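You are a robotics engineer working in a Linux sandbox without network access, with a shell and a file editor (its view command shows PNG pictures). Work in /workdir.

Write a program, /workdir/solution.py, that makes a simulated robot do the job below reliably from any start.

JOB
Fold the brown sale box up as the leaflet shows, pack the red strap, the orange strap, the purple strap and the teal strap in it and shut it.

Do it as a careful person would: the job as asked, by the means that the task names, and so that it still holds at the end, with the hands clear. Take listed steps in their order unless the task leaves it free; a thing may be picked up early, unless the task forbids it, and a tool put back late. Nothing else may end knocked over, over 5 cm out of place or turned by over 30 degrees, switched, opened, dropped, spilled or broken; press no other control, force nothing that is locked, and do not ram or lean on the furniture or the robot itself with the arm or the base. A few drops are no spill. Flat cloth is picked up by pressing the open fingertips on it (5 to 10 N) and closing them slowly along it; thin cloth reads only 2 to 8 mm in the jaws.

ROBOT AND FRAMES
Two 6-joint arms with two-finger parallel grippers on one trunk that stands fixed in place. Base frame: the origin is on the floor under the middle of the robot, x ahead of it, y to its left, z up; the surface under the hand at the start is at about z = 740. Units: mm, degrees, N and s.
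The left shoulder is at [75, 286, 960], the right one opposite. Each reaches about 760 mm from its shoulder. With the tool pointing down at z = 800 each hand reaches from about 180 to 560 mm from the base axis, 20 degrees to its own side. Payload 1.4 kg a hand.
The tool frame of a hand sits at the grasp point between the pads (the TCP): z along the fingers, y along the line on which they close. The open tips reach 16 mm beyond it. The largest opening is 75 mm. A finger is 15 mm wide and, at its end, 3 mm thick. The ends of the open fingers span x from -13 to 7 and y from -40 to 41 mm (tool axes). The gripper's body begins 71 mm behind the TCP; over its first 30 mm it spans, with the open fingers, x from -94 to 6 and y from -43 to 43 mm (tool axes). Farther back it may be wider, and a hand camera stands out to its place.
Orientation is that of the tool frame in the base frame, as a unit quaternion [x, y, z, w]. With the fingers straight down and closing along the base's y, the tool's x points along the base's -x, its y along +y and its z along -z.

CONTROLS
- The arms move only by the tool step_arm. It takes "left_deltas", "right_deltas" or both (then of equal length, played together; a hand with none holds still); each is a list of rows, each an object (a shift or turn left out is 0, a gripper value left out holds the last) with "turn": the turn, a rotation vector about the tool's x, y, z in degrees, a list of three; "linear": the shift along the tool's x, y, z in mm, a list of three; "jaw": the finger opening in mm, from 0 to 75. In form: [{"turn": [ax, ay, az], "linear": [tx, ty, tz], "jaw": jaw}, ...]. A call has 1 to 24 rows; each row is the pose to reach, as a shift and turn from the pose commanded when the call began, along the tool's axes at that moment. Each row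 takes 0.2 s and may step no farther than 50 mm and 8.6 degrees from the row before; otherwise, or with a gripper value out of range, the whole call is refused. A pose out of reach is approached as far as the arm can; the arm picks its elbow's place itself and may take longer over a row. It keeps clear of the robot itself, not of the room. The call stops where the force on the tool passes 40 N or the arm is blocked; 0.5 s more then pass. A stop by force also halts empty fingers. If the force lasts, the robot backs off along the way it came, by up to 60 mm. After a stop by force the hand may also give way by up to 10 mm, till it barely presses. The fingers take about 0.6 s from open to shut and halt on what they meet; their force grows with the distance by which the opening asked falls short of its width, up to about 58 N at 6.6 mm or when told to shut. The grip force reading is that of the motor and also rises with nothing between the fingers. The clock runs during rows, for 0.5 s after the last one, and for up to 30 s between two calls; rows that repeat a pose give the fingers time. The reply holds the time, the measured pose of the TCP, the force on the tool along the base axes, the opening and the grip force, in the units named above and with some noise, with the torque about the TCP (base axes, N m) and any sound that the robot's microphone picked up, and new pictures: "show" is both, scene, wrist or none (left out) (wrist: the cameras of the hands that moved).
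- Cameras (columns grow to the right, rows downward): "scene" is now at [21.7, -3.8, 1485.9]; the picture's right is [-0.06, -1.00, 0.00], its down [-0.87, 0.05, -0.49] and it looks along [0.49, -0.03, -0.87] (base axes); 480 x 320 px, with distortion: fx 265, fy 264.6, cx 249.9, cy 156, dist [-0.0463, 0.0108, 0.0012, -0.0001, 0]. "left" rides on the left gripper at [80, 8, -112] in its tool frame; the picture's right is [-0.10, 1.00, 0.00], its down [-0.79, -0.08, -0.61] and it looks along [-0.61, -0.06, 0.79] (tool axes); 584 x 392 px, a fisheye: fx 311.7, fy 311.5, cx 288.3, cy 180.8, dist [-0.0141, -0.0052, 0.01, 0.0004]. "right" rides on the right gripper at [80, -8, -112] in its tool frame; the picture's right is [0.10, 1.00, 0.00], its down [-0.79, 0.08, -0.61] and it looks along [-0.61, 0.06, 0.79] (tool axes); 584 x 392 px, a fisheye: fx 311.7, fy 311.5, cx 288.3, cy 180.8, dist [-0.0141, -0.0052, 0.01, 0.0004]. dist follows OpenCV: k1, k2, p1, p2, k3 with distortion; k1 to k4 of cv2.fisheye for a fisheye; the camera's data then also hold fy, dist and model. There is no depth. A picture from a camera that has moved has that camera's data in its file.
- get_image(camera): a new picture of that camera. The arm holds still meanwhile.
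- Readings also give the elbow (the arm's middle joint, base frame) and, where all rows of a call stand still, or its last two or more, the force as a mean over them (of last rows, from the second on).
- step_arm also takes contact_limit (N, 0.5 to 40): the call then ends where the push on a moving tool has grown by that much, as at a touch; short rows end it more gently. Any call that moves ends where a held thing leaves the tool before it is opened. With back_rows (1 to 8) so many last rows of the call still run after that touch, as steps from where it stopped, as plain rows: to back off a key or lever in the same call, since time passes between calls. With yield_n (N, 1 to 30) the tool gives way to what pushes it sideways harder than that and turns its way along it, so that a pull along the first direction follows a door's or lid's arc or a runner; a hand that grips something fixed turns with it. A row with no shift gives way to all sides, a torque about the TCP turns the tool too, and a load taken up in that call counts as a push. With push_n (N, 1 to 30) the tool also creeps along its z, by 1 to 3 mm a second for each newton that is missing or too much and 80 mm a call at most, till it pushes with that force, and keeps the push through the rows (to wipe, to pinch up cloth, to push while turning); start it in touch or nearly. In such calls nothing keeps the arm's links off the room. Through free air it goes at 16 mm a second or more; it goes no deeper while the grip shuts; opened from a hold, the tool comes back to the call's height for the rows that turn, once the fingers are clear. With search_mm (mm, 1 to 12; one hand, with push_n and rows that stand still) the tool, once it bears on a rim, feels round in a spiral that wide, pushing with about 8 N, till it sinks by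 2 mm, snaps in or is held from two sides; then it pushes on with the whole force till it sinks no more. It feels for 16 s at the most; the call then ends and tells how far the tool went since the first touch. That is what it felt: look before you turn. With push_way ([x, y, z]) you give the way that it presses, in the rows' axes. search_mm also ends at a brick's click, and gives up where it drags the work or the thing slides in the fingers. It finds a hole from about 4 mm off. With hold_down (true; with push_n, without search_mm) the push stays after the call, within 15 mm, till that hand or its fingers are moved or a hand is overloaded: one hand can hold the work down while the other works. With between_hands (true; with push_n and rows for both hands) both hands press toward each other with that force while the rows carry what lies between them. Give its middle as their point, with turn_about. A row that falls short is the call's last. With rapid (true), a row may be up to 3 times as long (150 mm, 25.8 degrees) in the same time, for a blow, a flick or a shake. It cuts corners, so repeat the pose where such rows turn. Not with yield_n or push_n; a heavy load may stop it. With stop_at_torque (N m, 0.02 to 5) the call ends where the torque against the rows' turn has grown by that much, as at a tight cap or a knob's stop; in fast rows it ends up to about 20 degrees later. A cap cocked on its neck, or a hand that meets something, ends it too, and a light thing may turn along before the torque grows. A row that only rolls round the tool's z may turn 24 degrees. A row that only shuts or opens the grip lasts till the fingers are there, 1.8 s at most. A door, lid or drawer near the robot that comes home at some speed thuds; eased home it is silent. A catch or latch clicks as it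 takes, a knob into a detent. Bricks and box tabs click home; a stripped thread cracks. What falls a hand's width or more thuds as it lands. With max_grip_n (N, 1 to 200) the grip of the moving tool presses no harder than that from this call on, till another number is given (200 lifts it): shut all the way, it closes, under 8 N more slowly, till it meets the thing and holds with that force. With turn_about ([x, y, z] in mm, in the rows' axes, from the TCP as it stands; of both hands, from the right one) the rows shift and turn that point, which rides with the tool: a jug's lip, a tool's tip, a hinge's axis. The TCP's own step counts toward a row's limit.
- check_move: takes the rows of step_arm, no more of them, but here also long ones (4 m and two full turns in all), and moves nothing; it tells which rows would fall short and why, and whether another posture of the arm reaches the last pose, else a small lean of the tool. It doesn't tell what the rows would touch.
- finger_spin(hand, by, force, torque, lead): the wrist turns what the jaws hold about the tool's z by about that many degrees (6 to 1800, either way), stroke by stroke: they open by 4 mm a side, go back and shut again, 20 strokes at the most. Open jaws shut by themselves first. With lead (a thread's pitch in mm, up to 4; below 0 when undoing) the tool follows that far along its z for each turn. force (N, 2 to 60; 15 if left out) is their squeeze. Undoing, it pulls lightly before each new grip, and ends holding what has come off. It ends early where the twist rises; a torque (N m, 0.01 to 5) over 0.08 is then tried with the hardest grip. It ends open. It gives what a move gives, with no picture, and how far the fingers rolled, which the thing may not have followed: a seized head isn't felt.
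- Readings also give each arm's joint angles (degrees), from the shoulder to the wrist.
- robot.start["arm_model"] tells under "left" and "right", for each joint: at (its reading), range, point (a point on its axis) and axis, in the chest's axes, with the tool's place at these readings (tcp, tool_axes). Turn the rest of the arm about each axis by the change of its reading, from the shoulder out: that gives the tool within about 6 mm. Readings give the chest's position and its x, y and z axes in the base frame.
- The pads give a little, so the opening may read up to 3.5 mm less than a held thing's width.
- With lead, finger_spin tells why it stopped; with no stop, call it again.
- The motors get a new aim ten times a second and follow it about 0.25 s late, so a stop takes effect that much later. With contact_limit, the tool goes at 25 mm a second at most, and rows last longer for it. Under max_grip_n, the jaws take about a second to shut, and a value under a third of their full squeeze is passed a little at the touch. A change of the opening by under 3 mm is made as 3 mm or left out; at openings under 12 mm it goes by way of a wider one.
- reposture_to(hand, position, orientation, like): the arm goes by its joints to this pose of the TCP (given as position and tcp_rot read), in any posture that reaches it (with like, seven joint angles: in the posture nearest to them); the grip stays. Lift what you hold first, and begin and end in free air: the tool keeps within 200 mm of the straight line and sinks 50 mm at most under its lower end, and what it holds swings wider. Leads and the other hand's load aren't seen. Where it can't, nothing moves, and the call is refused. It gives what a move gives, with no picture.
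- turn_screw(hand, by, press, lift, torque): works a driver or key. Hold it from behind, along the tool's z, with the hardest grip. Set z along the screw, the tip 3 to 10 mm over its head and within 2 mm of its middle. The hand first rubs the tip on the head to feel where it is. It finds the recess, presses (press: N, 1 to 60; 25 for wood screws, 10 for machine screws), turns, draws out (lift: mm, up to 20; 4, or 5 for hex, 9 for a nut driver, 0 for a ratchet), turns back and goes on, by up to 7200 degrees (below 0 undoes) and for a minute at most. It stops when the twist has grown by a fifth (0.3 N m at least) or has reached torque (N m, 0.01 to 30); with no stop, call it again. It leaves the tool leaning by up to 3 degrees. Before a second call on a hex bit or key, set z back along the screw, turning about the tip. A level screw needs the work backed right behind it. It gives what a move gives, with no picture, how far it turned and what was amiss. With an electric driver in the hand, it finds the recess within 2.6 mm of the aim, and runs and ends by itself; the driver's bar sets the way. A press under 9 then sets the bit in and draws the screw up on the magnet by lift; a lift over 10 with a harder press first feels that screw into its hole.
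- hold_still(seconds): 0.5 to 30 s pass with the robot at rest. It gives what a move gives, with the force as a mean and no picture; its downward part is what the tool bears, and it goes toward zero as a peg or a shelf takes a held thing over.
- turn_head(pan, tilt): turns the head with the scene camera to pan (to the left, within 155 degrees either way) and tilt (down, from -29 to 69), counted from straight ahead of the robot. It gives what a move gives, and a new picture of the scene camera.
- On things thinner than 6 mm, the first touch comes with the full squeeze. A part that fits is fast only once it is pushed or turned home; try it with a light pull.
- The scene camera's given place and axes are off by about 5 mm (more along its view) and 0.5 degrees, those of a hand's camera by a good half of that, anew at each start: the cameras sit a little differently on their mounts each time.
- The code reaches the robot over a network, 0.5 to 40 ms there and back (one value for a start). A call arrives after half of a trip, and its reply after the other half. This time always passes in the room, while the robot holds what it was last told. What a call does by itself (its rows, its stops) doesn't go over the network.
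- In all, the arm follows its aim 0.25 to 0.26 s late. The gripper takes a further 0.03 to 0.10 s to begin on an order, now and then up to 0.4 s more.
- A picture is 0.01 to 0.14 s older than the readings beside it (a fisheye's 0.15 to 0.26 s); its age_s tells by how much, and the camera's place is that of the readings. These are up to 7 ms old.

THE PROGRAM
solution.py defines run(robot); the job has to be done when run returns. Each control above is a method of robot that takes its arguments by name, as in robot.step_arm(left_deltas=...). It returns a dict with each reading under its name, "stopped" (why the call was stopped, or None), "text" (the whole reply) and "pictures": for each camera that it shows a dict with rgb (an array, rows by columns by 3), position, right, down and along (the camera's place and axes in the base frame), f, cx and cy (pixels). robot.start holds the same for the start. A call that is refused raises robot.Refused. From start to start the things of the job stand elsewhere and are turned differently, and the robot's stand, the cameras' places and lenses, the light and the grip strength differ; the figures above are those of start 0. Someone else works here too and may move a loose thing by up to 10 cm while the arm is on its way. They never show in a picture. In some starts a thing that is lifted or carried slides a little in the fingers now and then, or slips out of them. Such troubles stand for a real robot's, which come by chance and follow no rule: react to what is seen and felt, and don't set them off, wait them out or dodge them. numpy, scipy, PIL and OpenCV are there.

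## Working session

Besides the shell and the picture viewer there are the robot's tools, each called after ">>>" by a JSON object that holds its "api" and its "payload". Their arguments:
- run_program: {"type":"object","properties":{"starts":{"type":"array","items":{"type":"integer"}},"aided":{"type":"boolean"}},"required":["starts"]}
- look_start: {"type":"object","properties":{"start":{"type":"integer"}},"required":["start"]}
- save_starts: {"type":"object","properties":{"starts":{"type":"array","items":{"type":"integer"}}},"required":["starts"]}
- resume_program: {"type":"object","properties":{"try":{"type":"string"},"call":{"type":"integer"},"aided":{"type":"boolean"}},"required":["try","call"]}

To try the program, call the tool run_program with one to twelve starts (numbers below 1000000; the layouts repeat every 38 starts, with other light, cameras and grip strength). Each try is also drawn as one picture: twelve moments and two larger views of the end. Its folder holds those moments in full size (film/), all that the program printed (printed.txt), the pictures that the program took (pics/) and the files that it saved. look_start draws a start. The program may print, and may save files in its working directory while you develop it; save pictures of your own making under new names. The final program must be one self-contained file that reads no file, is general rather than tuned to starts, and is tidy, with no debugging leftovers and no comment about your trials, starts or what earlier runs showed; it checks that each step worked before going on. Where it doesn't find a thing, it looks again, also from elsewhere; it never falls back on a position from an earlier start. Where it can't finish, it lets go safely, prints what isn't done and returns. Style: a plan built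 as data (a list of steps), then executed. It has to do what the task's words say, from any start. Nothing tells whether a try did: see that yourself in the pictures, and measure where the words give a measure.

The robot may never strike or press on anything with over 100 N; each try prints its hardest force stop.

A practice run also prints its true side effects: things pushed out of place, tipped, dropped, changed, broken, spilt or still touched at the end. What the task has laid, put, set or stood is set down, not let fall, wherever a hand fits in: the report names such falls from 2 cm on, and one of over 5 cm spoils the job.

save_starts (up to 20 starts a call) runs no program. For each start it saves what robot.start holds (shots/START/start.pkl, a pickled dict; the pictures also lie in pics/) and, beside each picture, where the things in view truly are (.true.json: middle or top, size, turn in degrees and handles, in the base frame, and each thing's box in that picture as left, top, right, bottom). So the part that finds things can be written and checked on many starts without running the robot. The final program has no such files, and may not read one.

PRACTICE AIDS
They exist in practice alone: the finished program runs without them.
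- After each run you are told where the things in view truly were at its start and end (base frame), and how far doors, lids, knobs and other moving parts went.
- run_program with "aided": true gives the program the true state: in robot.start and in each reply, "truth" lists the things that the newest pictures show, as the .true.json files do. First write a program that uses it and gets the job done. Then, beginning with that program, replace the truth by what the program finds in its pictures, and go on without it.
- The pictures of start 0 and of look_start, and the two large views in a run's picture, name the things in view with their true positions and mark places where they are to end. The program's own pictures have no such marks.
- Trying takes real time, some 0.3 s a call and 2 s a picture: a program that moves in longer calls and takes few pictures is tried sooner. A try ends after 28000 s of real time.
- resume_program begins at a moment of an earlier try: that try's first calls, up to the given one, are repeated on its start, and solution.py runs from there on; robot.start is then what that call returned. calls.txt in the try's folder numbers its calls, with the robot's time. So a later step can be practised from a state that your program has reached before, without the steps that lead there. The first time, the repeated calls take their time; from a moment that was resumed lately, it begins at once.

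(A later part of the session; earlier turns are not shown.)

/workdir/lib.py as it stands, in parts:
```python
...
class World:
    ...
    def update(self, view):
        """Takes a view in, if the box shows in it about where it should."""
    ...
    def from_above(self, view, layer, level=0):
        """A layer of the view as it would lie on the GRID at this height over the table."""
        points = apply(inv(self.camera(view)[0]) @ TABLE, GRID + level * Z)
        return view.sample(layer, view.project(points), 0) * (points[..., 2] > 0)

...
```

```bash
cd /workdir; sed -n 420,600p src/h_ops.py; cat src/f_hand.py
```

```text
        hand.go(shut(-200, 3), shut(-180, 3), *[shut(-FRONT - radius(a) * cos(a), 1.4 + radius(max(a, 30)) * sin(a))
                                               for a in (8, 15, 25, 40, 55, 70, 85, 97)], rest=1)
    else:
        hand.go(behind_front(12, 53, 45, out=70, speed=100), *[
            behind_front(38 * sin(a), min(53, 98 - .7 * a), 45, a / 25, out=38 * cos(a), speed=70)
            for a in (20, 35, 50, 65, 80, 90)], rest=1)


def roll_front(job):
    """Raises the front wall, wipes its top and the inner wall down over the ears, and presses the tabs home."""
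    world, hand = job.world, job.hold('from behind')
    raise_front(job, hand)
    for name, angle in dict(front=50, top=45, inner=50).items():
        world.expect(name, angle, 25)
    wipe = lambda inside, z, tilt, clear, push: Aim(
        (0, inside - FRONT, z), tool(0, 90, tilt), (inside + clear) / cos(tilt), 1, (0, *push), speed=40)
    for stretch in (((17, 81, 45, 14, (3.3, -2)), (25, 75, 45, 10, (3, -3.5))), ((30, 68, 40, 7, (2, -4.3)),),
                    ((34, 59, 30, 5, (.8, -5)),), ((35, 50, 21, 3, (0, -5)),), ((34, 41, 13, 1.4, (0, -5)),),
                    ((32, 28, 6, 1.4, (0, -5)),), ((25, 16, 0, 1.4, (0, -4)),)):
        hand.go(*[wipe(*at) for at in stretch], rest=2, max_grip_n=25)
    if hand.tip(behind_front(15, 24, 0))[2] > 27:
        raise Trouble('the inner wall does not go down')
    clicks, wall = hand.clicks, lambda z, jaw=0, **options: Aim((0, -83 + 1.5 * (z > 50), z), tool(0), jaw, **options)
    for squeeze in (45, 50, 58, 58):
        hand.go(behind_front(15, 0, 0), rest=10, max_grip_n=squeeze)
        for ease in (15, 7):
            hand.go(wall(15), rest=5, max_grip_n=ease)
        hand.go(wall(8, push=-10 * Z, speed=15))
        if hand.clicks > clicks:
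            break
    hand.go(wall(9, 30), max_grip_n=25)
    hand.go(wall(75, 30), wall(75), rest=5)
    if hand.clicks == clicks:
        raise Trouble('the tabs of the inner wall did not click home')
    hand.settle()
    hand.go(wall(53, speed=40), wall(53, push=-23 * Z))
    hand.go(wall(53), wall(90, speed=100), wall(90, 75), rest=4)
    for name in ('top', 'inner', 'side+', 'side-', 'front ear+', 'front ear-'):
        world.expect(name, 90, 1.5)
    world.expect('front', 85, 15)
    job.look(hand)
    if job.angle('front') < 82:
        raise Trouble('the front wall has sprung back')


def behind_lid(angle, x=0, up=135, out=0, body=0, roll=0, jaw=0, push=(0, 0, 0), speed=100):
    """A fingertip on the outside of the lid, which has swung by this angle: first with the back wall,
    then on its own."""
    T = placed(dict(back=min(angle, 90), lid=max(angle - 90, 0)))['lid']
    R = rot(-X, np.interp(angle, (35, 90, 170), (62, 48, 45))) @ rot(-Y, roll) @ tool(body)
    return Aim(apply(T, (x, LID + up, -out)), R, jaw, -1 if body > -45 else 1, push, speed=speed)


def get_under_lid(job, hand):
    low = job.angle('back') - 8
    hand.travel(Aim((0, 330, 110), behind_lid(0).R, 0))
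    hand.go(Aim((0, 320, min(behind_lid(low).tip[2], 110)), behind_lid(0).R, 0, speed=100), rest=1)
    return np.linspace(low, 85, 6)


def raise_back(job):
    """Lifts the lid off the table by a wing, then pushes the back wall upright from behind."""
    world, hand = job.world, job.hold('by the base')

    def at_wing(angle, jaw, up=0, wide=0, speed=100):
        R = tool(-90, 90, np.interp(angle, (0, 68), (-15, 10)))
        return Aim(apply(placed(dict(back=angle))['lid'], (.5 - WING - wide / 2, 240, 24)) + (12 - up) * R[:, 2],
                   R, jaw + wide, speed=speed)

    wide = (WING_EDGE - WING) * cos(world.angles()['wing-'])
    if job.angle('back') < 10:
        hand.travel(at_wing(0, 30, 60, wide, 200))
        job.look(hand)
        hand.go(at_wing(0, 30, 0, wide))
        hand.go(at_wing(0, 0, speed=30), rest=7, max_grip_n=15)
        for _ in range(3):
            if hand.width > 7:
                hand.wait(5)
        world.expect('back', 17, 8)
        world.expect('wing-', 55, 8)
        hand.go(*[at_wing(angle, 0) for angle in np.linspace(0, 68, 7)[1:]], rest=8)
        hand.go(*[at_wing(angle, 0) for angle in (55, 41, 28)], at_wing(28, 30, 0, wide, 50))
        hand.go(at_wing(28, 30, 70, wide))
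        job.look(hand)
        if job.angle('back') < 10:
            raise Trouble('the lid has not come off the table')
    angles = get_under_lid(job, hand)
    world.expect('back', 38, 12)
    hand.go(*[behind_lid(angle) for angle in (*angles, 100)], rest=20)
    hand.go(*[behind_lid(angle) for angle in (80, 60, 40, 28)], Aim((0, 330, 110), behind_lid(0).R, 0))
    job.survey()
    if job.angle('back') < 25:
        raise Trouble('the back wall has not been up')


def pack(job, colour):
    """Lays a strap flat in a free corner of the box."""
    world = job.world
    hand = next((hand for hand in job.hands if hand.carries), None) or job.nearest(job.strap(colour))
    end = LID_END if hand is job.hand(LID_END) else FRONT_END
    corners = [vec(30 * side, 30 * row * end, CARD) for row in (1, -1) for side in (1, -1)]
    corner = next(c for c in corners if all(np.linalg.norm(c - taken) > 1 for taken in job.packed.values()))
    body = -45 * end
    if not hand.carries:
        spot = apply(inv(world.box()) @ TABLE, job.strap(colour))
        pick(job, hand, colour, hand.choose((0, 8, 16, 24, 30), lambda tilt: strap_path(
            spot, hand.outward(spot), tilt) + strap_path(corner, body, tilt)))
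    carry(hand, corner, body)
    job.look(hand)
    set_down(hand, corner, body)
    seen = world.find_strap(job.look(hand), colour)
    if seen is None or np.linalg.norm(apply(inv(world.box()) @ TABLE, seen) - corner) > 18:
        raise Trouble(f'the {colour} strap does not lie in its corner')
    job.packed[colour] = corner


def astride_lid(angle, x, roll=32, **options):
    """One fingertip on the lid, and the other, as the tool rolls, past its near edge and below it."""
    return behind_lid(angle, x, 120, body=-90, roll=roll, jaw=62, **options)


def lid_lags(hand, angle, aim):
    """Goes to an aim that puts the lid at this angle; returns how far short of that the lid has stopped."""
    hand.go(aim)
    return (hand.tip(aim) - aim.tip) @ (0, sin(angle), -cos(angle))


def tuck_wing(job, hand):
    """Swings the lid over, while the hand's second finger bends the springy near wing in past the side wall."""
    hand.go(*[behind_lid(angle) for angle in get_under_lid(job, hand)], behind_lid(90, -20, 130, body=-40),
            behind_lid(95, -40, 125, body=-90), astride_lid(105, -52, 10), astride_lid(115, -52))
    job.world.expect('back', 65, 25)
    job.world.expect('lid', 40, 30)
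    for x in (-22, -18, -14):
        pushing = lambda angle, **options: astride_lid(angle, x, push=4 * X, **options)
        hand.go(astride_lid(115, -38, push=2 * X, speed=50), pushing(115, speed=50))
        if all(lid_lags(hand, angle, pushing(angle)) < 10 for angle in (128, 137, 145, 152)):
            hand.go(astride_lid(152, -32), astride_lid(152, -32, -5), astride_lid(152, 26, -5), rest=0)
            return
        hand.go(pushing(128), pushing(115), astride_lid(115, -52))
    raise Trouble('the wing does not go in')


def shut(job):
    """Brings the lid down.  The flap slides in along the fingers that hold the rim; the near wing, which
    presses against its side wall, keeps the lid shut."""
    world, hand = job.world, job.hold('by the rim')
    on_lid = lambda angle, **options: astride_lid(angle, 26, 0, **options)
    if job.angle('lid') < 52:
        tuck_wing(job, hand)
    else:
        hand.travel(on_lid(job.angle('lid') + 80))
    for name, angle, spread in (('back', 90, 8), ('lid', 70, 20), ('wing-', 88, 2)):
        world.expect(name, angle, spread)
    hand.go(on_lid(152), on_lid(162), on_lid(168))
    if lid_lags(hand, 173, on_lid(173)) > 19:
        raise Trouble('the flap does not go in')
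    rim = HOLDS['by the rim'][2]
    hand.other.go(Aim((0, -86, 54), rim, 75, speed=30), Aim((0, -93, 56), rim, 75, speed=15),
                  Aim((0, -130, 75), rim, 75), rest=0)
    hand.go(on_lid(177), on_lid(181), on_lid(181, push=-8 * Z), rest=20)
    hand.go(on_lid(181), on_lid(181, out=10, speed=30), on_lid(181, out=40), rest=0)
    world.expect('lid', 88, 8)
    job.survey()
    if job.angle('back') < 84 or job.angle('back') + job.angle('lid') < 175:
        raise Trouble('the lid has sprung open')


class Aim:
    """Where a fingertip is to be and how the tool is to stand, the opening, and the force with
    which the tip is to press.  finger: -1 or 1 for the tip on that side of the tool's y, 0 for
    the point between the tips.  span: the opening that the jaws will truly have, if it differs."""

    def __init__(self, tip, R, jaw, finger=0, push=(0, 0, 0), span=None, speed=200):
        self.tip, self.R, self.jaw, self.push, self.speed = vec(*tip), R, np.clip(jaw, 0, 75), vec(*push), speed
        self.point = vec(lowest_corner(R), finger * (self.jaw if span is None else span) / 2, 16)

    def pose(self, within):
        return within @ frame(self.R, self.tip - self.R @ self.point) @ handed(within)


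def lowest_corner(R):
    """Tool x of the place on a fingertip's end that meets the table first."""
    return 1.2 - np.clip(35 * R[2, 0], -5.2, 5.2)


class Hand:
    """Moves one arm to true poses: its joint offsets, friction and softness are made up for.
    Aims are in the box frame unless another is named."""
    LAG = np.radians([.22, .9, .55, .55, .48, .42])
    STIFF = vec(80, 80, 80, 10, 10, 10) * 1000

    def __init__(self, robot, world, name):
        self.robot, self.world, self.name, self.chain = robot, world, name, world.chain[name]
        self.other = self.post = self.carries = None
        self.clicks, self.jaw, self.in_step = 0, 75., False
        self.read(robot.start)
        self.forget()

    def read(self, reply):
        get = lambda key: reply[f'{self.name}_{key}']
        self.reading = frame(Rotation.from_quat(get('tcp_rot')).as_matrix(), get('position'))
        self.q = self.chain.solve(self.reading, np.radians(get('joint angles'))[Chain.JOINTS], np.full(6, -1.))[0]
        self.width, self.force = get('grip_width'), vec(*get('force'))

    def forget(self):
        """Gives up the goal: the arm is to stay where it is."""
        self.goal, self.sent, self.lag, self.load, self.push = self.q, self.q, np.zeros(6), np.zeros(6), np.zeros(3)

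    def command_anew(self):
        """Rows count from the last command, which is unknown at the start and after a stop: this sets it."""
        T = self.chain.forward(self.sent)[0]
        try:
            self.read(self.robot.reposture_to(
                hand=self.name, position=T[:3, 3].tolist(), like=np.insert(np.degrees(self.sent), 2, 0).tolist(),
                orientation=Rotation.from_matrix(T[:3, :3]).as_quat().tolist()))
            self.in_step = True
        except self.robot.Refused:
            pass

    def frame(self, within):
        return self.world.box() if within is None else within

    def tip(self, aim, within=None):
        """Where the point of the tool that this aim speaks of is now."""
        within = self.frame(within)
        return apply(inv(within) @ self.world.tool(self.name, self.q) @ handed(within), aim.point)

    def from_shoulder(self, place, within=None):
        return vec(*place) - apply(inv(self.frame(within)), self.chain.points[0])

    def outward(self, place, within=None):
        return bearing(self.from_shoulder(place, within))

    def room(self, aims, within=None):
        """Degrees that the joints have to spare at the worst of these aims."""
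        q, least = None, np.inf
        for aim in aims:
            q, room = self.world.joints(self.name, aim.pose(self.frame(within)), q)
            least = min(least, room)
        return least

    def choose(self, options, aims_for, within=None):
        """The first option whose aims the arm reaches with room to spare, else the best one."""
        rooms = []
        for option in options:
            rooms.append(self.room(aims_for(option), within))
            if rooms[-1] > 5:
                break
        if max(rooms) < -3:
            raise Trouble(f'the {self.name} hand does not reach that far')
        return options[int(np.argmax(rooms))]

    def rows(self, aims, within=None, rest=3, exact=True):
        """Joint commands and openings that lead through the aims and rest there for some rows.  The
        jaws answer sooner than the arm, so they get their orders a row later."""
        within, commands, jaws = self.frame(within), [], [self.jaw]
        goal, lag, load, push = self.goal, self.lag, self.load, self.push
        for aim in aims:
            start, end = self.world.tool(self.name, goal), aim.pose(within)
            point = apply(handed(within), aim.point)
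            a, b, turn = apply(start, point), apply(end, point), gap(end, start)[3:]
            first, change, touches = push, within[:3, :3] @ aim.push - push, not push.any()
            count = int(np.ceil(max(1, np.linalg.norm(change) / (3.5 if touches else 8),
                                    5 * np.linalg.norm(b - a) / aim.speed,
                                    np.degrees(np.linalg.norm(turn)) / min(7, aim.speed / 10))))
            for part in np.arange(1, count + 1) / count:
                R, push = expm(turn * part) @ start[:3, :3], first + change * part ** (1 + touches)
                T = frame(R, a + (b - a) * part - R @ point)
                q, room = self.world.joints(self.name, T, goal, 200 if exact else 40)
                if exact and room < -8:
                    raise Trouble(f'the {self.name} hand does not reach that far')
                q = np.clip(q, *(self.chain.limits + np.radians([1, -1])).T)
                bend = self.chain.forward(q)[1].T @ np.r_[push, np.cross(R @ point, push)] / self.STIFF
                goal, load, lag = q, bend, np.clip(lag + 3 * (q + bend - goal - load), -self.LAG, self.LAG)
                commands.append(goal + load + lag)
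                jaws.append(aim.jaw)
        self.goal, self.lag, self.load, self.push, self.jaw, self.post = goal, lag, load, push, jaws[-1], None
        rest = max(rest, jaws[-1] != jaws[-2])
        return list(zip(commands + commands[-1:] * rest, jaws + jaws[-1:] * rest))

    def go(self, *aims, within=None, rest=3, **options):
        play({self: self.rows(aims, within, rest)}, **options)

    def travel(self, aim, within=None, rest=3):
        """Up, over the box and down to the aim; the wrist turns the way round that its joints allow."""
        start, end = self.world.tool(self.name, self.goal), aim.pose(self.frame(within))
        a, b = (apply(inv(TABLE) @ T, (lowest_corner(T), 0, 16)) for T in (start, end))
        rows = self.rows([Aim(a, start[:3, :3], self.jaw)], TABLE, 0) if self.push.any() else []
        if np.linalg.norm(gap(end, start) * (1, 1, 0, 60, 60, 60)) > 45:
            line, marks = np.linspace(a, b, 7), apply(inv(TABLE) @ self.world.box(), self.world.marks()[0])
            near = np.linalg.norm(marks[:, None, :2] - line[:, :2], axis=2).min(1) < 110
            lift = lambda p: np.r_[p[:2], max(p[2], marks[near, 2].max(initial=40) + 30)]
            joints = np.linspace(self.goal, self.world.joints(self.name, end)[0], 7)
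            turns = [self.world.tool(self.name, q)[:3, :3] for q in joints]
            ways = zip(np.linspace(lift(a), lift(b), 7), turns, [self.jaw] + 6 * [aim.jaw])
            rows += self.rows([Aim(*way) for way in ways], TABLE, 0, exact=False)
        play({self: rows + self.rows([aim], within, rest)})

    def settle(self, good=1., tries=2):
        """Works off what friction has left of the way to the goal."""
        for _ in range(tries):
            J, short, lag = self.chain.forward(self.q)[1], self.goal - self.q, self.sent - self.q
            if np.linalg.norm(J[:3] @ short) < good:
                break
            way, matters = np.sign(short), np.abs(short) * np.linalg.norm(J[:3], axis=0) > .4
            self.lag = np.where(matters, way * np.maximum(way * lag, .8 * self.LAG), lag - short)
            play({self: [(self.goal + self.lag, self.jaw)] * 3})

    def wait(self, rows, **options):
        play({self: [(self.sent, self.jaw)] * rows}, **options)

    def view(self):
        return Picture(self.robot.get_image(camera=self.name)['pictures'][self.name], self)


def play(rows, **options):
    """Sends joint commands for one hand or both.  Card that slides out from between the fingers
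    stops the rows, and so may a lagging arm; then they are taken up again."""
    first, lagged = next(iter(rows)), False
    while any(rows.values()):
        for hand in (first, first.other):
            if not hand.in_step:
                hand.command_anew()
        deltas, sent, left = {}, {hand: hand.sent for hand in rows}, []
        while len(left) < 24 and any(rows.values()):
            whole = True
            for hand, commands in rows.items():
                q, jaw = commands[0] if commands else (sent[hand], hand.jaw)
                d = gap(hand.chain.forward(q)[0], hand.chain.forward(sent[hand])[0])
                parts = int(max(np.linalg.norm(d[:3]) / 48, np.degrees(np.linalg.norm(d[3:])) / 8.3)) + 1
                sent[hand], whole = sent[hand] + (q - sent[hand]) / parts, whole and parts == 1
                D = inv(hand.chain.forward(hand.sent)[0]) @ hand.chain.forward(sent[hand])[0]
                deltas.setdefault(hand.name + '_deltas', []).append(
                    dict(linear=D[:3, 3].tolist(), turn=np.degrees(logm(D[:3, :3])).tolist(), jaw=float(jaw)))
            left.append(rows)
            rows = {hand: commands[whole:] for hand, commands in rows.items()}
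        reply = first.robot.step_arm(**deltas, **options)
        first.read(reply), first.other.read(reply)
        first.clicks += len(re.findall('click', ''.join(re.findall('heard.*', reply['text']))))
        for hand in rows:
            hand.sent = sent[hand]
        stop = reply['stopped'] or next(iter(re.findall('.*out of reach.*', reply['text'])), None)
        if stop:
            first.in_step = first.other.in_step = False
            lags = 'blocked' in stop and not lagged and all(np.linalg.norm(hand.force) < 15 for hand in rows)
            row, lagged = re.search(r'row (\d+)', stop), lagged or lags
            if not (row and (lags or 'held thing left' in stop)):
                for hand in rows:
                    hand.forget()
                raise Trouble(stop)
            rows = left[min(int(row[1]), len(left)) - 1]
            for hand, commands in rows.items():
                hand.sent = commands[0][0] if commands else hand.sent
```

```bash
cd /workdir; cat src/e_world.py src/c_model.py; cat t5.py; cat e.py
```

```text
CELL = 3.
GRID = np.stack(np.meshgrid(np.arange(100, 860, CELL), np.arange(-620, 620, CELL), [0], indexing='ij'), -1)[:, :, 0]
STRAP_RADIUS, STRAP_HEIGHT = 25., 20.


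class World:
    """What is known of the box and of the robot's own errors, as one Kalman filter."""
    BOX, SCENE = slice(0, 3), slice(27, 33)
    OFFSET = {'left': slice(3, 9), 'right': slice(9, 15)}
    REST = {'left': slice(15, 21), 'right': slice(21, 27)}
    CREASE = {name: 32 + k for k, name in enumerate(NAMES) if k}
    REST_SPREAD = vec(1.2, 1.2, 1.2, .004, .004, .004)
    SURE = np.radians(3)

    def __init__(self, start):
        self.chain = {hand: Chain(start, hand) for hand in HANDS}
        self.mount = {hand: np.zeros(6) for hand in HANDS}
        self.seen_at = {hand: np.zeros(6) for hand in HANDS}
        self.x, self.mirror = np.zeros(32 + len(NAMES)), 1
        offsets = np.radians([1, 1, 1.5, 2.5, 2, 2])
        self.P = np.diag(np.r_[30, 30, .1, offsets, offsets, self.REST_SPREAD, self.REST_SPREAD,
                               5, 5, 8, .01, .01, .01, [.003] * (len(NAMES) - 1)] ** 2)

    def box(self, x=None):
        """The box frame; mirrored if the lid lies to the robot's right, so that +x always points away."""
        x = self.x if x is None else x
        return TABLE @ frame(expm(Z * x[2]) * (1, self.mirror, 1), (x[0], x[1], 0))

    def angles(self, x=None):
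        x = self.x if x is None else x
        return {name: np.degrees(x[i]) for name, i in self.CREASE.items()}

    def tool(self, hand, q, x=None):
        """True pose of the tool at joint readings q."""
        x = self.x if x is None else x
        return nudge(self.chain[hand].forward(q + x[self.OFFSET[hand]])[0], x[self.REST[hand]])

    def joints(self, hand, T, q=None, firm=200):
        """Joint readings that truly put the tool at T, and the room left to the limits."""
        offset, T = self.x[self.OFFSET[hand]], nudge(T, -self.x[self.REST[hand]])
        q, room = self.chain[hand].solve(T, None if q is None else q + offset, offset, firm)
        return q - offset, room

    def loosen(self, shift=3., turn=1.5):
        self.P[self.BOX, self.BOX] += np.diag(vec(shift, shift, np.radians(turn)) ** 2)

    def expect(self, name, angle, spread):
        i = self.CREASE[name]
        self.P[i], self.P[:, i] = 0, 0
        self.x[i], self.P[i, i] = np.radians(angle), np.radians(spread) ** 2

    def camera(self, view, x=None):
        """True pose of a view's camera, the point about which its errors turn it, and how it
        moves with the filter's state."""
        x = self.x if x is None else x
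        follows = np.zeros((6, len(x)))
        if view.hand is None:
            follows[:, self.SCENE] = np.eye(6)
            pose = nudge(view.pose, x[self.SCENE])
            return pose, pose[:3, 3], follows
        follows[:, self.OFFSET[view.hand]] = self.chain[view.hand].forward(view.q + x[self.OFFSET[view.hand]])[1]
        follows[:, self.REST[view.hand]] = np.eye(6)
        T = self.tool(view.hand, view.q, x)
        return T @ nudge(view.on_tool, self.mount[view.hand]), T[:3, 3], follows

    def calibrate_mount(self, views):
        """Places a hand's camera on its tool by where the open fingertips show in its pictures."""
        ends = [vec(6.3, side * (views[0].jaw / 2 + 1.7), 15) for side in (-1, 1)]
        pixels = lambda d: views[0].project(apply(inv(nudge(views[0].on_tool, np.r_[d, 0, 0, 0])), ends))
        found = [[p for p in (view.finger_end(guess) for view in views) if p is not None] for guess in pixels([0] * 3)]
        if all(found):
            found, d = np.array([np.median(f, 0) for f in found]), np.zeros(3)
            for _ in range(3):
                J = np.array([(pixels(d + step) - pixels(d)).ravel() for step in np.eye(3)]).T
                d += np.linalg.solve(J.T @ J + .02 * np.eye(3), J.T @ (found - pixels(d)).ravel() - .02 * d)
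            self.mount[views[0].hand][:3] = d

    def unsure(self):
        return [name for name, i in self.CREASE.items() if self.P[i, i] > self.SURE ** 2]

    def marks(self, x=None, which=slice(None)):
        """Places, outward ways and panel normals of the outline marks, in the box frame."""
        panels = placed(self.angles(x))
        T = np.array([panels[name] for name in NAMES])[MARK_PANEL[which]]
        turned = lambda v: np.einsum('nij,nj->ni', T[:, :3, :3], v[which])
        return turned(MARKS) + T[:, :3, 3], turned(MARK_OUT), T[:, :3, 2]

    def outline(self, view, x, names):
        """The marks of these panels that stand out from what is behind them: numbers, places, pixels,
        outward normals in the picture, and whether it is the bare background that is behind them."""
        marks = np.flatnonzero(np.isin(MARK_PANEL, [NAMES.index(name) for name in names]))
        to_camera = inv(self.camera(view, x)[0]) @ self.box(x)
        eye, (P, out, up) = inv(to_camera)[:3, 3], self.marks(x, marks)
        across = unit(np.cross(np.cross(up, out), P - eye))
        across *= np.sign((across * out).sum(1))[:, None]
        P += up * (CARD / 2 * np.sign((across * up).sum(1)))[:, None]
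        step = across * np.linalg.norm(P - eye, axis=1)[:, None]
        behind = first_hit(placed(self.angles(x)), eye, np.r_[P + .004 * step, P + .02 * step]).reshape(2, -1).min(0)
        pixels = view.project(apply(to_camera, P))
        normals = unit(view.project(apply(to_camera, P + across)) - pixels)
        return [a[behind > 1.025] for a in (marks, apply(self.box(x), P), pixels, normals, np.isinf(behind))]

    def slopes(self, view, x, P, marks, normals):
        """How the marks move along their normals in the picture with the filter's state."""
        camera, centre, follows = self.camera(view, x)
        pixels = lambda P: (view.project(apply(inv(camera), P)) * normals).sum(1)
        now = pixels(P)
        g = np.array([(pixels(P + .1 * axis) - now) / .1 for axis in np.eye(3)]).T
        box, panels = self.box(x), placed(self.angles(x))
        J = -np.c_[g, np.cross(P - centre, g)] @ follows
        J[:, :2], J[:, 2] = g[:, :2], np.cross(P - box[:3, 3], g)[:, 2]
        for name, i in self.CREASE.items():
            _, crease, way, _ = PANELS[name]
            T = box @ panels[name]
            moves = np.isin(MARK_PANEL[marks], [NAMES.index(n) for n in family(name)])
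            axis = self.mirror * T[:3, :3] @ np.cross(way, Z)
            J[:, i] = moves * (np.cross(P - apply(T, (*crease, CARD / 2)), g) @ axis)
        return J

    def age(self, hand, q):
        """The part of an arm's error that the joint offsets leave over fades as the arm moves."""
        keep, i = np.exp(-np.linalg.norm(q - self.seen_at[hand]) / .5), self.REST[hand]
        self.x[i] *= keep
        self.P[i] *= keep
        self.P[:, i] *= keep
        self.P[i, i] += (1 - keep ** 2) * np.diag(self.REST_SPREAD ** 2)
        self.seen_at[hand] = q

    def fit(self, view, x):
        """Best state for this view, searched from x; its covariance; the share of the outline that
        shows where it should.  Panels on unsure creases are left out."""
        known, names = np.linalg.inv(self.P), set(NAMES).difference(*map(family, self.unsure()))
        for most in (36, 24, 14, 8, 5, 3, 3):
            *found, bare = self.outline(view, x, names)
            marks, P, pixels, normals = (a[bare] for a in found)
            if not len(marks):
                return x, self.P, 0
            J = self.slopes(view, x, P, marks, normals)
            reach = np.clip(2 + 3 * np.sqrt(np.einsum('ij,jk,ik->i', J, self.P, J)), 3, most)
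            miss, found, in_view = view.card_edges(pixels, normals, reach)
            J, miss, reach, step = J[found], miss[found], reach[found], np.zeros(len(x))
            for tight in (1.5, 2.5, 4, 5):
                weight = 1 / (1 + ((miss - J @ step) / np.maximum(.8, reach / tight)) ** 2)
                weight /= np.maximum(1, reach / 4) ** 2
                spread = np.linalg.inv(known + J.T @ (J * weight[:, None]))
                step = spread @ (J.T @ (weight * miss) - known @ (x - self.x))
            x = x + step
        return x, (spread + spread.T) / 2, (np.abs(miss - J @ step) < 1.5).sum() / max(in_view.sum(), 30)

    def search_crease(self, view, x, name):
        """The angle at which the edges of a panel, and of those on it, show best; None if none stands out."""
        i, x = self.CREASE[name], x.copy()
        names = set(family(name)).difference(*[family(n) for n in self.unsure() if n in family(name)[1:]])
        expected, spread = np.degrees(self.x[i]), np.degrees(np.sqrt(self.P[i, i]))
        angles, scores = np.arange(max(expected - 2.5 * spread, -35), expected + 2.5 * spread, 1.5), []
        for angle in angles:
            x[i] = np.radians(angle)
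            strength = view.edge_strength(*self.outline(view, x, names)[2:])
            scores.append(np.nansum(strength - .35) - .5 * ((angle - expected) / spread) ** 2)
        return angles[np.argmax(scores)] if max(scores) > 3 else None

    def update(self, view):
        """Takes a view in, if the box shows in it about where it should."""
        if view.hand:
            self.age(view.hand, view.q)
        x, spread, share = self.fit(view, self.x)
        unsure = self.unsure()
        if share > .5 and unsure:
            for name in unsure:
                angle = None if name in sum((family(n)[1:] for n in self.unsure()), []) else self.search_crease(view, x, name)
                if angle is not None:
                    self.expect(name, angle, 2)
                    x[self.CREASE[name]] = np.radians(angle)
            x, spread, share = self.fit(view, x)
        if share > .5:
            self.x, self.P = x, spread
        return share > .5

    def from_above(self, view, layer, level=0):
        """A layer of the view as it would lie on the GRID at this height over the table."""
        points = apply(inv(self.camera(view)[0]) @ TABLE, GRID + level * Z)
        return view.sample(layer, view.project(points), 0) * (points[..., 2] > 0)

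    def search_box(self, view, turns):
        """Puts the box where its shape, turned by one of these angles, covers the most card in the view."""
        card, half = np.float32(self.from_above(view, view.mask('card')) - .4), 130
        around = np.stack(np.meshgrid(*[CELL * np.arange(-half, half + 1)] * 2, [0], indexing='ij'), -1).reshape(-1, 3)
        eye = apply(inv(self.box()), self.camera(view)[0][:3, 3])
        shape = np.isfinite(first_hit(placed(self.angles()), eye, around * (1, self.mirror, 1)))
        shape = np.float32(shape.reshape(2 * half + 1, -1))
        shape = 2 * shape - cv2.dilate(shape, np.ones((15, 15)))
        turned = lambda turn: cv2.warpAffine(shape, cv2.getRotationMatrix2D((half, half), turn, 1), shape.shape)
        scores = np.array([cv2.filter2D(card, -1, turned(turn), borderType=cv2.BORDER_CONSTANT) for turn in turns])
        k, row, column = np.unravel_index(scores.argmax(), scores.shape)
        yaw = wrap(turns[k])
        if abs(yaw) > 90:
            yaw, self.mirror = wrap(yaw + 180), -self.mirror
        self.x[self.BOX] = *GRID[row, column, :2], np.radians(yaw)
        self.loosen(8, 3)

    def find_strap(self, view, colour):
        """Middle of the coiled strap of this colour on the table, or None."""
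        mask = np.float32(self.from_above(view, view.mask(colour), STRAP_HEIGHT / 2) > .5)
        radius = CELL * np.hypot(*np.mgrid[-16:17, -16:17])
        disc, ring = radius < STRAP_RADIUS, (radius > STRAP_RADIUS + 14) & (radius < STRAP_RADIUS + 23)
        score = cv2.filter2D(mask, -1, disc / disc.sum() - 2 * ring / ring.sum())
        if score.max() < .55:
            return None
        best = GRID[np.unravel_index(score.argmax(), score.shape)]
        cells = GRID[(mask > 0) & (np.linalg.norm(GRID - best, axis=2) < STRAP_RADIUS + 14)]
        moments = cv2.moments(cv2.convexHull(np.float32(cells[:, :2])))
        return vec(moments['m10'], moments['m01'], 0) / moments['m00']

    def bare_table(self, view):
        """The x of the table's front edge, and for each cell the distance to anything but bare table."""
        saturation, value = (self.from_above(view, view.hsv[..., k]) for k in (1, 2))
        grey = (saturation < .12) & (value > .1)
        shade = np.log(np.where(grey, value, np.nan))[:, np.abs(GRID[0, :, 1]) < 380]
        step = np.abs(np.nan_to_num(shade[4:] - shade[:-4]))
        seen = np.isfinite(shade[4:] - shade[:-4]).sum(1)
        lines = GRID[4:, 0, 0][((step > .06).sum(1) > .6 * np.maximum(seen, 60)) & (GRID[4:, 0, 0] < self.x[0] - SIDE)]
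        edge = lines.max(initial=GRID[0, 0, 0])
        usual = np.median(value[grey & (GRID[..., 0] > edge) & (np.linalg.norm(GRID[..., :2] - self.x[:2], axis=2) < 350)])
        bare = grey & (np.abs(value / usual - 1) < .3)
        return edge, CELL * cv2.distanceTransform(np.uint8(bare), cv2.DIST_L2, 5)

# The blank, flat, in the box frame: origin on the table under the middle of the base, the lid
# toward +y.  A panel is (parent, point on its crease, way from the crease to the panel, outline).
CARD = 2.8
SIDE, EAR, FRONT, TOP, INNER, BACK, LID, FLAP, WING = 81.5, 83.1, 86.7, 135.6, 142.3, 86.6, 135.6, 298.6, 77.2
SIDE_EDGE, INNER_EDGE, FLAP_EDGE, WING_EDGE = 131., 188.5, 339., 118.


def both_sides(half):
    return half + [(-x, y) for x, y in half[::-1]]


PANELS = {
    'base': (None, None, None, both_sides([(SIDE, -FRONT), (SIDE, BACK)])),
    'front': ('base', (0, -FRONT), -Y, both_sides([(82.5, -TOP), (82.5, -FRONT)])),
    'top': ('front', (0, -TOP), -Y, both_sides([(79, -INNER), (79, -TOP)])),
    'inner': ('top', (0, -INNER), -Y, both_sides([(76.5, -INNER_EDGE), (79, -INNER)])),
    'back': ('base', (0, BACK), Y, both_sides([(82.5, BACK), (82.5, LID)])),
    'lid': ('back', (0, LID), Y, both_sides([(WING, LID), (WING, FLAP)])),
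    'flap': ('lid', (0, FLAP), Y, both_sides([(73, FLAP), (61, FLAP_EDGE)]))}
for mark, s in (('+', 1), ('-', -1)):
    for name, parent, crease, way, outline in (
            ('side', 'base', (SIDE, 0), s * X,
             [(SIDE, -EAR), (SIDE_EDGE, -EAR), (SIDE_EDGE, EAR), (SIDE, EAR)]),
            ('front ear', 'side' + mark, (0, -EAR), -Y,
             [(84.5, -EAR), (84.5, -141.3), (119.5, -141.3), (129.3, -123), (129.3, -EAR)]),
            ('back ear', 'side' + mark, (0, EAR), Y,
             [(84.5, EAR), (84.5, 139.5), (119.2, 139.5), (129.2, 120), (129.2, EAR)]),
            ('wing', 'lid', (WING, 0), s * X,
             [(WING, 140), (88.5, 146), (98, 155), (109.8, 171.5), (WING_EDGE, 187), (WING_EDGE, 276), (WING, 289.8)])):
        PANELS[name + mark] = (parent, (s * crease[0], crease[1]), way, [(s * x, y) for x, y in outline])
NAMES = list(PANELS)


def placed(angles):
    """Where each panel of the flat blank gets to when its creases stand at these angles."""
    out = {}
    for name, (parent, crease, way, _) in PANELS.items():
        out[name] = np.eye(4)
        if parent:
            pivot, R = vec(*crease, CARD / 2), rot(np.cross(way, Z), angles.get(name, 0.))
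            out[name] = out[parent] @ frame(R, pivot - R @ pivot)
    return out


def family(name):
    return [name] + [n for child in NAMES if PANELS[child][0] == name for n in family(child)]


def outline_marks(spacing=5.):
    """Points along all panel edges (flat blank), their outward normals and panel numbers; each panel's bounds."""
    points, normals, owners, walls = [], [], [], []
    for k, name in enumerate(NAMES):
        corners = np.array([(*c, CARD / 2) for c in PANELS[name][3]])
        walls.append([])
        for a, b in zip(corners, np.roll(corners, -1, 0)):
            out = unit(np.cross(b - a, Z))
            out *= np.sign(out @ (a - corners.mean(0)))
            walls[k].append((*out[:2], out @ a))
            count = int(np.linalg.norm(b - a) / spacing)
            for t in (np.arange(count) + .5) / max(count, 1):
                points.append(a + (b - a) * t), normals.append(out), owners.append(k)
    return np.array(points), np.array(normals), np.array(owners), [np.array(w) for w in walls]


MARKS, MARK_OUT, MARK_PANEL, WALLS = outline_marks()


def first_hit(panels, eye, targets):
    """How far along the rays from the eye through the targets the box is met (1: at the target)."""
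    depth = np.full(len(targets), np.inf)
    for k, name in enumerate(NAMES):
        back = inv(panels[name])
        e, d = apply(back, eye), (targets - eye) @ back[:3, :3].T
        for level in (0, CARD / 2, CARD):
            t = (level - e[2]) / np.where(np.abs(d[:, 2]) < 1e-9, 1e-9, d[:, 2])
            xy = e[:2] + t[:, None] * d[:, :2]
            hit = (t > 0) & (t < depth) & (xy @ WALLS[k][:, :2].T <= WALLS[k][:, 2]).all(1)
            depth[hit] = t[hit]
    return depth
from lib import *
import pickle,time
from lay import things
np.set_printoptions(precision=1,suppress=True,linewidth=200)
for s in range(38):
    st=pickle.load(open(f'shots/{s}/start.pkl','rb')); w=World(st); v=Picture(st['pictures']['scene']); T=things(s); b=T['brown sale box']
    t=time.time(); w.search_box(v,np.arange(0,360,4)); c=w.x[:3]*(1,1,57.3); sh=w.fit(v,w.x)[2]; ok=w.update(v); t=time.time()-t
    tr=vec(*b['centre'][:2],wrap(b['yaw']+(abs(b['yaw'])>90)*180))
    sp=[w.find_strap(v,c) for c in STRAPS]
    print(s,w.mirror,c-tr,'%.2f'%sh,w.x[:3]*(1,1,57.3)-tr,'edge',w.bare_table(v)[0],[None if p is None else int(np.linalg.norm(p[:2]-T[c+' strap']['centre'][:2])) for p,c in zip(sp,STRAPS)],'%.1f'%t)
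def go(job,k):
    S=job.robot; hand=job.hold('by the lid')
    def rep(b,tag):
        w=hand.width; a=b.pinned(0,w); T=inv(job.world.box())@job.world.tool(hand.name,hand.q)@handed(job.world.box())
        pin=apply(T,(1.2,b.finger*w/2,16)); out=apply(T,(1.2,-b.finger*w/2,16)); G=job.world.box()[:3,:3].T@hand.force
        note('  %s w%.1f g%.1f pin %.1f z%.1f out %.1f z%.1f F%.0f,%.0f A%.1f box%s'%(tag,w,S.last[hand.name+'_grasp_force'],(pin-b.crease)@b.way,pin[2],(out-b.crease)@b.way,out[2],G@b.way,G[2],S.ang[b.name],S.truth()[:2]))
    Hand.go=_go
    for grip,press,push,order in ((11,19,0,40),(12,27,0,0),(14,27,3,40)):
        note('var',grip,press,push,order)
        b=Bender(hand,'side-',-30,90,44); b.press=press; hand.travel(b.above(70)); job.look(hand)
        first=b.come_down(0); rep(b,'down')
        span=b.inside+b.length-2
        hand.go(b.pinned(first,order,span=span),max_grip_n=grip); rep(b,'grip')
        b.inside,b.pin[:2]=hand.width+1.5-b.length,b.pin_at()[:2]
        angle=lambda roll: roll+asin((2+b.inside*sin(roll))/b.length); w0=hand.width
        for roll in (0,5,10,15,20):
            span=min(w0,b.span(roll,angle(roll))-2); a=b.pinned(roll,order,span=span,speed=30); a.push=a.push-push*b.way
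            hand.go(a,rest=1); rep(b,'r%d/%.1f'%(roll,span))
        b.release(20); rep(b,'rest')
```

```bash
cd /workdir; cat runs/107_start10/log.txt | cut -c1-130; cat src/d_view.py
```

```text
var 11 19 0 40
  v0 l 0.99 box [397.4  89.5   0.4] err [-5.6 -9.5 -1.6]   
  down w74.9 g1.3 pin -16.7 z0.4 out 58.1 z-4.1 F-1,21 A0.0 box[403.  99.]
  grip w68.0 g11.4 pin -16.4 z0.4 out 51.5 z-3.4 F3,20 A0.8 box[403.  99.]
  r0/67.5 w68.0 g10.8 pin -16.3 z0.6 out 51.7 z0.6 F3,18 A3.9 box[403.  99.]
  r5/67.3 w67.7 g8.3 pin -17.0 z0.9 out 50.5 z6.2 F3,18 A10.5 box[403.  99.]
  r10/66.8 w64.8 g9.7 pin -15.1 z0.8 out 48.8 z11.7 F3,20 A17.5 box[403.  99.]
  r15/66.1 w61.6 g6.4 pin -12.6 z1.0 out 46.8 z17.2 F2,18 A24.0 box[403.  99.]
  r20/65.3 w55.1 g5.7 pin -7.5 z1.2 out 44.0 z21.0 F4,19 A28.2 box[403.  99.]
  rest w74.9 g0.1 pin 39.0 z72.4 out 113.9 z72.7 F-2,-0 A9.0 box[403.  98.]
var 12 27 0 0
  v1 l 0.95 box [398.6  86.5   0.5] err [ -4.4 -11.5  -1.5]  | off: S- -0(9)
  down w74.9 g0.1 pin -13.1 z-3.9 out 61.7 z-7.5 F-1,26 A9.0 box[403.  98.]
  grip w69.8 g12.6 pin -16.2 z-2.0 out 53.5 z-5.8 F3,26 A9.0 box[403.  98.]
  r0/69.3 w69.8 g11.2 pin -17.4 z-0.8 out 52.3 z-1.4 F2,25 A13.3 box[403.  98.]
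  r5/69.1 w68.8 g11.3 pin -18.4 z-0.5 out 50.2 z4.8 F2,26 A21.0 box[403.  98.]
  r10/68.6 w68.0 g10.8 pin -19.2 z-0.3 out 48.0 z10.4 F3,25 A28.2 box[403.  98.]
  r15/67.8 w66.6 g9.2 pin -19.5 z-0.3 out 45.2 z15.6 F2,26 A35.5 box[403.  98.]
  r20/66.9 w65.2 g11.1 pin -20.1 z-0.5 out 41.5 z20.8 F1,26 A43.6 box[403.  98.]
  rest w74.9 g0.1 pin 39.3 z72.0 out 114.2 z72.2 F-3,0 A18.0 box[403.  98.]
var 14 27 3 40
  v2 l 0.89 box [398.5  83.4   0.6] err [ -4.5 -14.6  -1.4]  | off: S- -0(18)
  down w74.9 g1.3 pin -13.3 z-3.9 out 61.6 z-7.6 F0,26 A18.0 box[403.  98.]
  grip w67.3 g11.0 pin -15.4 z-1.6 out 51.8 z-5.1 F3,28 A18.0 box[403.  98.]
  r0/66.8 w67.0 g8.9 pin -19.0 z-0.2 out 48.0 z-2.2 F6,26 A20.9 box[403.  98.]
  r5/66.6 w65.9 g10.8 pin -19.3 z-0.0 out 46.4 z4.6 F4,26 A29.8 box[403.  98.]
  r10/66.1 w64.4 g12.6 pin -19.6 z0.0 out 44.0 z10.0 F5,26 A37.8 box[403.  98.]
  r15/65.5 w61.9 g8.6 pin -19.0 z0.0 out 41.1 z14.8 F5,27 A45.1 box[403.  98.]
  r20/64.6 w58.3 g9.0 pin -17.9 z-0.3 out 37.2 z18.6 F4,27 A52.1 box[403.  98.]
  rest w74.9 g0.1 pin 39.8 z72.5 out 114.7 z72.3 F-1,-1 A23.2 box[403.  98.]

# Hue, how far it may be off, least saturation and least brightness, once greys are made neutral.
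COLOURS = {'card': (35, 8, .2, .15), 'red': (1, 12, .42, .2), 'orange': (21, 7.5, .5, .35),
           'purple': (263, 20, .3, .2), 'teal': (180, 16, .3, .2)}


class Picture:
    """One camera picture with its lens."""

    def __init__(self, data, hand=None):
        self.data, self.rgb, self.hand = data, np.asarray(data['rgb'], np.float32), hand and hand.name
        axes = np.array([data['right'], data['down'], data['along']], float).T
        self.pose = frame(expm(logm(axes)), data['position'])
        self.own = np.zeros(self.rgb.shape[:2], np.uint8)
        if hand:
            self.q, self.jaw, self.on_tool = hand.q, hand.width, inv(hand.reading) @ self.pose
            finger = vec((7, 0, 16), (7, 3, 16), (-5, 0, 16), (7, 30, -55), (-45, 0, -55), (7, 30, -72), (7, 0, -72))
            body = [(x, y, z) for x in (8, -30) for y in (-60, -30, 0, 30, 60) for z in (-63, -120)]
            for part in [body] + [(finger + Y * self.jaw / 2) * (1, side, 1) for side in (-1, 1)]:
                pixels = self.project(apply(inv(self.on_tool), part)).astype(np.int32)
                cv2.fillConvexPoly(self.own, cv2.convexHull(pixels), 1)
            self.own = cv2.dilate(self.own, np.ones((9, 9)))
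        smooth = cv2.GaussianBlur(self.rgb, (0, 0), .7)
        self.light = smooth.mean(2)
        self.brown = (smooth[..., 0] - smooth[..., 2]) / (self.light + 10)
        grey = (np.ptp(smooth, axis=2) < .3 * smooth.max(2)) & (self.light > .3 * np.percentile(self.light, 95))
        self.hsv = cv2.cvtColor(smooth / np.median(smooth[grey], 0), cv2.COLOR_RGB2HSV)

    def mask(self, colour):
        hue, within, saturation, value = COLOURS[colour]
        return np.float32((np.abs(wrap(self.hsv[..., 0] - hue)) < within) & (self.hsv[..., 1] > saturation)
                          & (self.hsv[..., 2] > value))

    def project(self, P):
        """Pixels of points given in the camera's own axes."""
        c, k = self.data, self.data['dist']
        x, y, z = np.moveaxis(P, -1, 0)
        if c['model'] == 'fisheye':
            r = np.hypot(x, y) + 1e-9
            t = np.arctan2(r, z)
            scale = t * np.polyval([k[3], k[2], k[1], k[0], 1], t * t) / r
            u, v = x * scale, y * scale
        else:
            a, b = x / np.maximum(z, 1), y / np.maximum(z, 1)
            r2 = np.minimum(a * a + b * b, 2.5)
            scale = np.polyval([k[4], k[1], k[0], 1], r2)
            u = a * scale + 2 * k[2] * a * b + k[3] * (r2 + 2 * a * a)
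            v = b * scale + k[2] * (r2 + 2 * b * b) + 2 * k[3] * a * b
        return np.stack([c['cx'] + c['f'] * u, c['cy'] + c['fy'] * v], -1)

    def sample(self, layer, uv, outside=np.nan):
        return map_coordinates(layer, [uv[..., 1], uv[..., 0]], order=1, cval=outside)

    def finger_end(self, guess):
        """Pixel of the dark fingertip that stands out upward near the guess, or None."""
        u, v = np.round(guess).astype(int)
        patch = self.rgb[v - 22:v + 34, u - 30:u + 31].mean(2)
        dark, clear = np.percentile(patch[-8:], 10), np.median(patch[:8])
        if clear < 1.5 * dark:
            return None
        _, labels = cv2.connectedComponents((patch < .65 * dark + .35 * clear).astype(np.uint8))
        finger = labels == labels[-3, patch[-3].argmin()]
        top = np.flatnonzero(finger.any(1))[0]
        if not 4 < top < 44:
            return None
        middle = int(np.flatnonzero(finger[top + 2]).mean())
        if not 8 < middle < 52:
            return None
        end = patch[top - 4:top + 7, middle - 8:middle + 9]
        dark, clear = np.sort(end[-2:].ravel())[:4].mean(), np.median(end[:2])
        cover = np.clip(1.4 * (clear - end) / (clear - dark) - .2, 0, 1)
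        row = np.interp(3, np.maximum.accumulate(cover.sum(1)), np.arange(11))
        band = cover[int(row) + 1:int(row) + 4].sum(0)
        if not 9 < band.sum() < 27:
            return None
        return vec(u - 38 + middle + band @ np.arange(17) / band.sum(), v - 26 + top + row)

    def card_edges(self, pixels, normals, reach):
        """Looks along each normal for the step from card to background.  Returns how far off it
        lies, where one was found, and where neither the frame nor a gripper is in the way."""
        far = np.ceil(reach.max(initial=3))
        steps = np.arange(-far - 4, far + 4.1, .5)
        lines = pixels[:, None] + normals[:, None] * steps[:, None]
        brown, light = self.sample(self.brown, lines), self.sample(self.light, lines)
        drop = brown[:, 4:-12] - brown[:, 12:-4]
        usable = np.isfinite(drop) & (np.abs(steps[8:-8]) <= reach[:, None])
        drop = np.where(usable, drop, -1)
        rows, best = np.arange(len(pixels)), (drop - .002 * np.abs(steps[8:-8])).argmax(1)
        around = rows[:, None], best[:, None] + np.arange(17)
        edge, step = (brown * (light + 10))[around], brown[around][:, :3].mean(1) - brown[around][:, -3:].mean(1)
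        inside, outside = edge[:, :3].mean(1), edge[:, -3:].mean(1)
        part = np.clip((edge[:, 2:-2] - outside[:, None]) / (inside - outside + 1e-9)[:, None], 0, 1).sum(1)
        miss = steps[best + 2] + .5 * (part - .5)
        free = self.sample(self.own, pixels, 1) == 0
        found = free & (drop[rows, best] > .2) & (step > .2) & (inside > 1.4 * outside)
        card = np.median(light[rows, best][found]) if found.any() else 100
        middle = len(steps) // 2
        return miss, found, found | free & (light[:, middle - 8:middle + 9].min(1) > .55 * card)

    def edge_strength(self, pixels, normals, bare):
        """From 0 to 1, how clearly an edge of card shows at each pixel: by colour against the bare
        background, by shade against other card.  NaN where the frame or a gripper is in the way."""
        lines = pixels[:, None] + normals[:, None] * vec(-3.5, -1.5, 1.5, 3.5)[:, None]
        brown, light = self.sample(self.brown, lines), np.log(self.sample(self.light, lines) + 5)
        colour, shade = brown[:, :2] - brown[:, :1:-1], np.abs(light[:, :2] - light[:, :1:-1])
        strength = np.clip(np.where(bare[:, None], colour / .3, shade / .25), 0, 1).mean(1)
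        gripper = (self.sample(self.hsv[..., 2], lines) < .45) & (brown < .3)
        hidden = (self.sample(self.own, pixels, 1) > 0) | gripper[:, 0] | gripper[:, -1] & ~bare
        return np.where(hidden, np.nan, strength)
```

```bash
cd /workdir; python3 - <<'P'
import cv2,numpy as np
ims=[]
for s in (0,1,9,10,17,23):
    im=cv2.imread(f'shots/{s}/pics/000_scene.png')
    if im is None:
        import glob; im=cv2.imread(glob.glob(f'shots/{s}/pics/*scene.png')[0])
    ims.append(im)
cv2.imwrite('tmp.png',np.vstack([np.hstack(ims[:3]),np.hstack(ims[3:])]))
P
```

```text
(no output)
```

View /workdir/tmp.png

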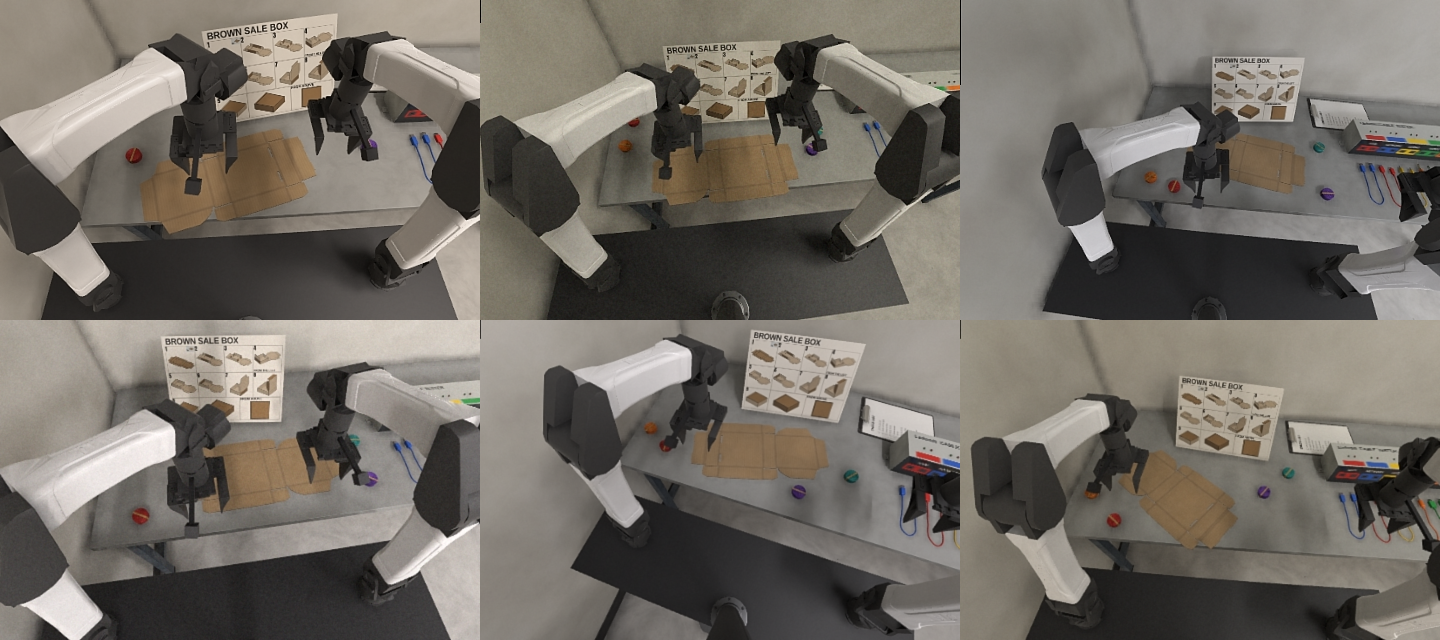

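```bash
cd /workdir; cat vw.py; cat > t6.py <<'P'
from lib import *
import vw,sys
ims=[]
for r in ('106_start0','106_start9','106_start10','106_start23'):
    w,v=vw.get('runs/'+r,0) if hasattr(vw,'get') else (None,None)
    w.update(v)
    im=np.stack([w.from_above(v,v.rgb[...,k]) for k in range(3)],-1)[::-1,::-1]
    ims.append(im[...,::-1])
cv2.imwrite('tmp.png',cv2.resize(np.vstack([np.hstack(ims[:2]),np.hstack(ims[2:])]),None,fx=1.6,fy=1.6))
P
cat dbg.py | head -20
```

```text
"""vw.py RUN VIEW [scale]: overlay of the estimated outline (after update) on a logged view"""
import sys,pickle,importlib.util,cv2,numpy as np
import os; os.system('cat /workdir/src/[a-i]_*.py > /workdir/lib.py')
from lib import *
def load(run):
    m,a,p,V=pickle.load(open(run+'/views.pkl','rb')); return dict(arm_model=m,**{'chest axes':a,'chest position':p}),V
def rebuild(start,v):
    w=World(start); w.__dict__.update({k:(x.copy() if hasattr(x,'copy') else x) for k,x in v['pre'].items() if k!='fit'})
    data=dict(v['view']['data']); data['rgb']=cv2.imdecode(v['png'],1)[...,::-1]
    P=Picture(data); P.__dict__.update({k:x for k,x in v['view'].items() if k!='data'})
    P.own=np.unpackbits(v['own'])[:P.own.size].reshape(P.own.shape)
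    return w,P
def draw(w,P,x,s=2):
    im=cv2.resize(np.uint8(P.rgb[...,::-1]),None,fx=s,fy=s,interpolation=cv2.INTER_CUBIC)
    m,_,px,n,bare=w.outline(P,x,NAMES)
    for p,b in zip(px,bare): cv2.circle(im,tuple(int(c) for c in (p+.5)*s),1,(0,255,0) if b else (255,0,255),-1)
    return im
if __name__=='__main__':
    start,V=load(sys.argv[1]); ims=[]
    for k in sys.argv[2].split(','):
        v=V[int(k)]; w,P=rebuild(start,v); x=v['x'].copy()
        if len(sys.argv)>3:
            for n,a in v['ang'].items(): x[w.CREASE[n]]=np.radians(a)
        ims.append(draw(w,P,x,2 if ',' not in sys.argv[2] else 1.2))
    H=max(i.shape[0] for i in ims); ims=[np.pad(i,((0,H-i.shape[0]),(0,0),(0,0))) for i in ims]
    cv2.imwrite('v/o.png',np.hstack(ims))
import sys; from vw import *
start,V=load(sys.argv[1]); v=V[int(sys.argv[2])]; w,P=rebuild(start,v); w.update(P)
s=2; im=cv2.resize(np.uint8(P.rgb[...,::-1]),None,fx=s,fy=s,interpolation=cv2.INTER_CUBIC)
m,_,px,n,bare=w.outline(P,w.x,NAMES); px,n=px[bare],n[bare]
miss,found,inview=P.card_edges(px,n,np.full(len(px),3.))
for p,nn,d,f,i in zip(px,n,miss,found,inview):
    if f: cv2.line(im,tuple(int(c) for c in (p+.5)*s),tuple(int(c) for c in (p+.5+nn*d*4)*s),(0,255,0) if abs(d)<1.5 else (0,0,255),1)
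    elif i: cv2.circle(im,tuple(int(c) for c in (p+.5)*s),2,(255,0,0),-1)
cv2.imwrite('v/o.png',im)
```

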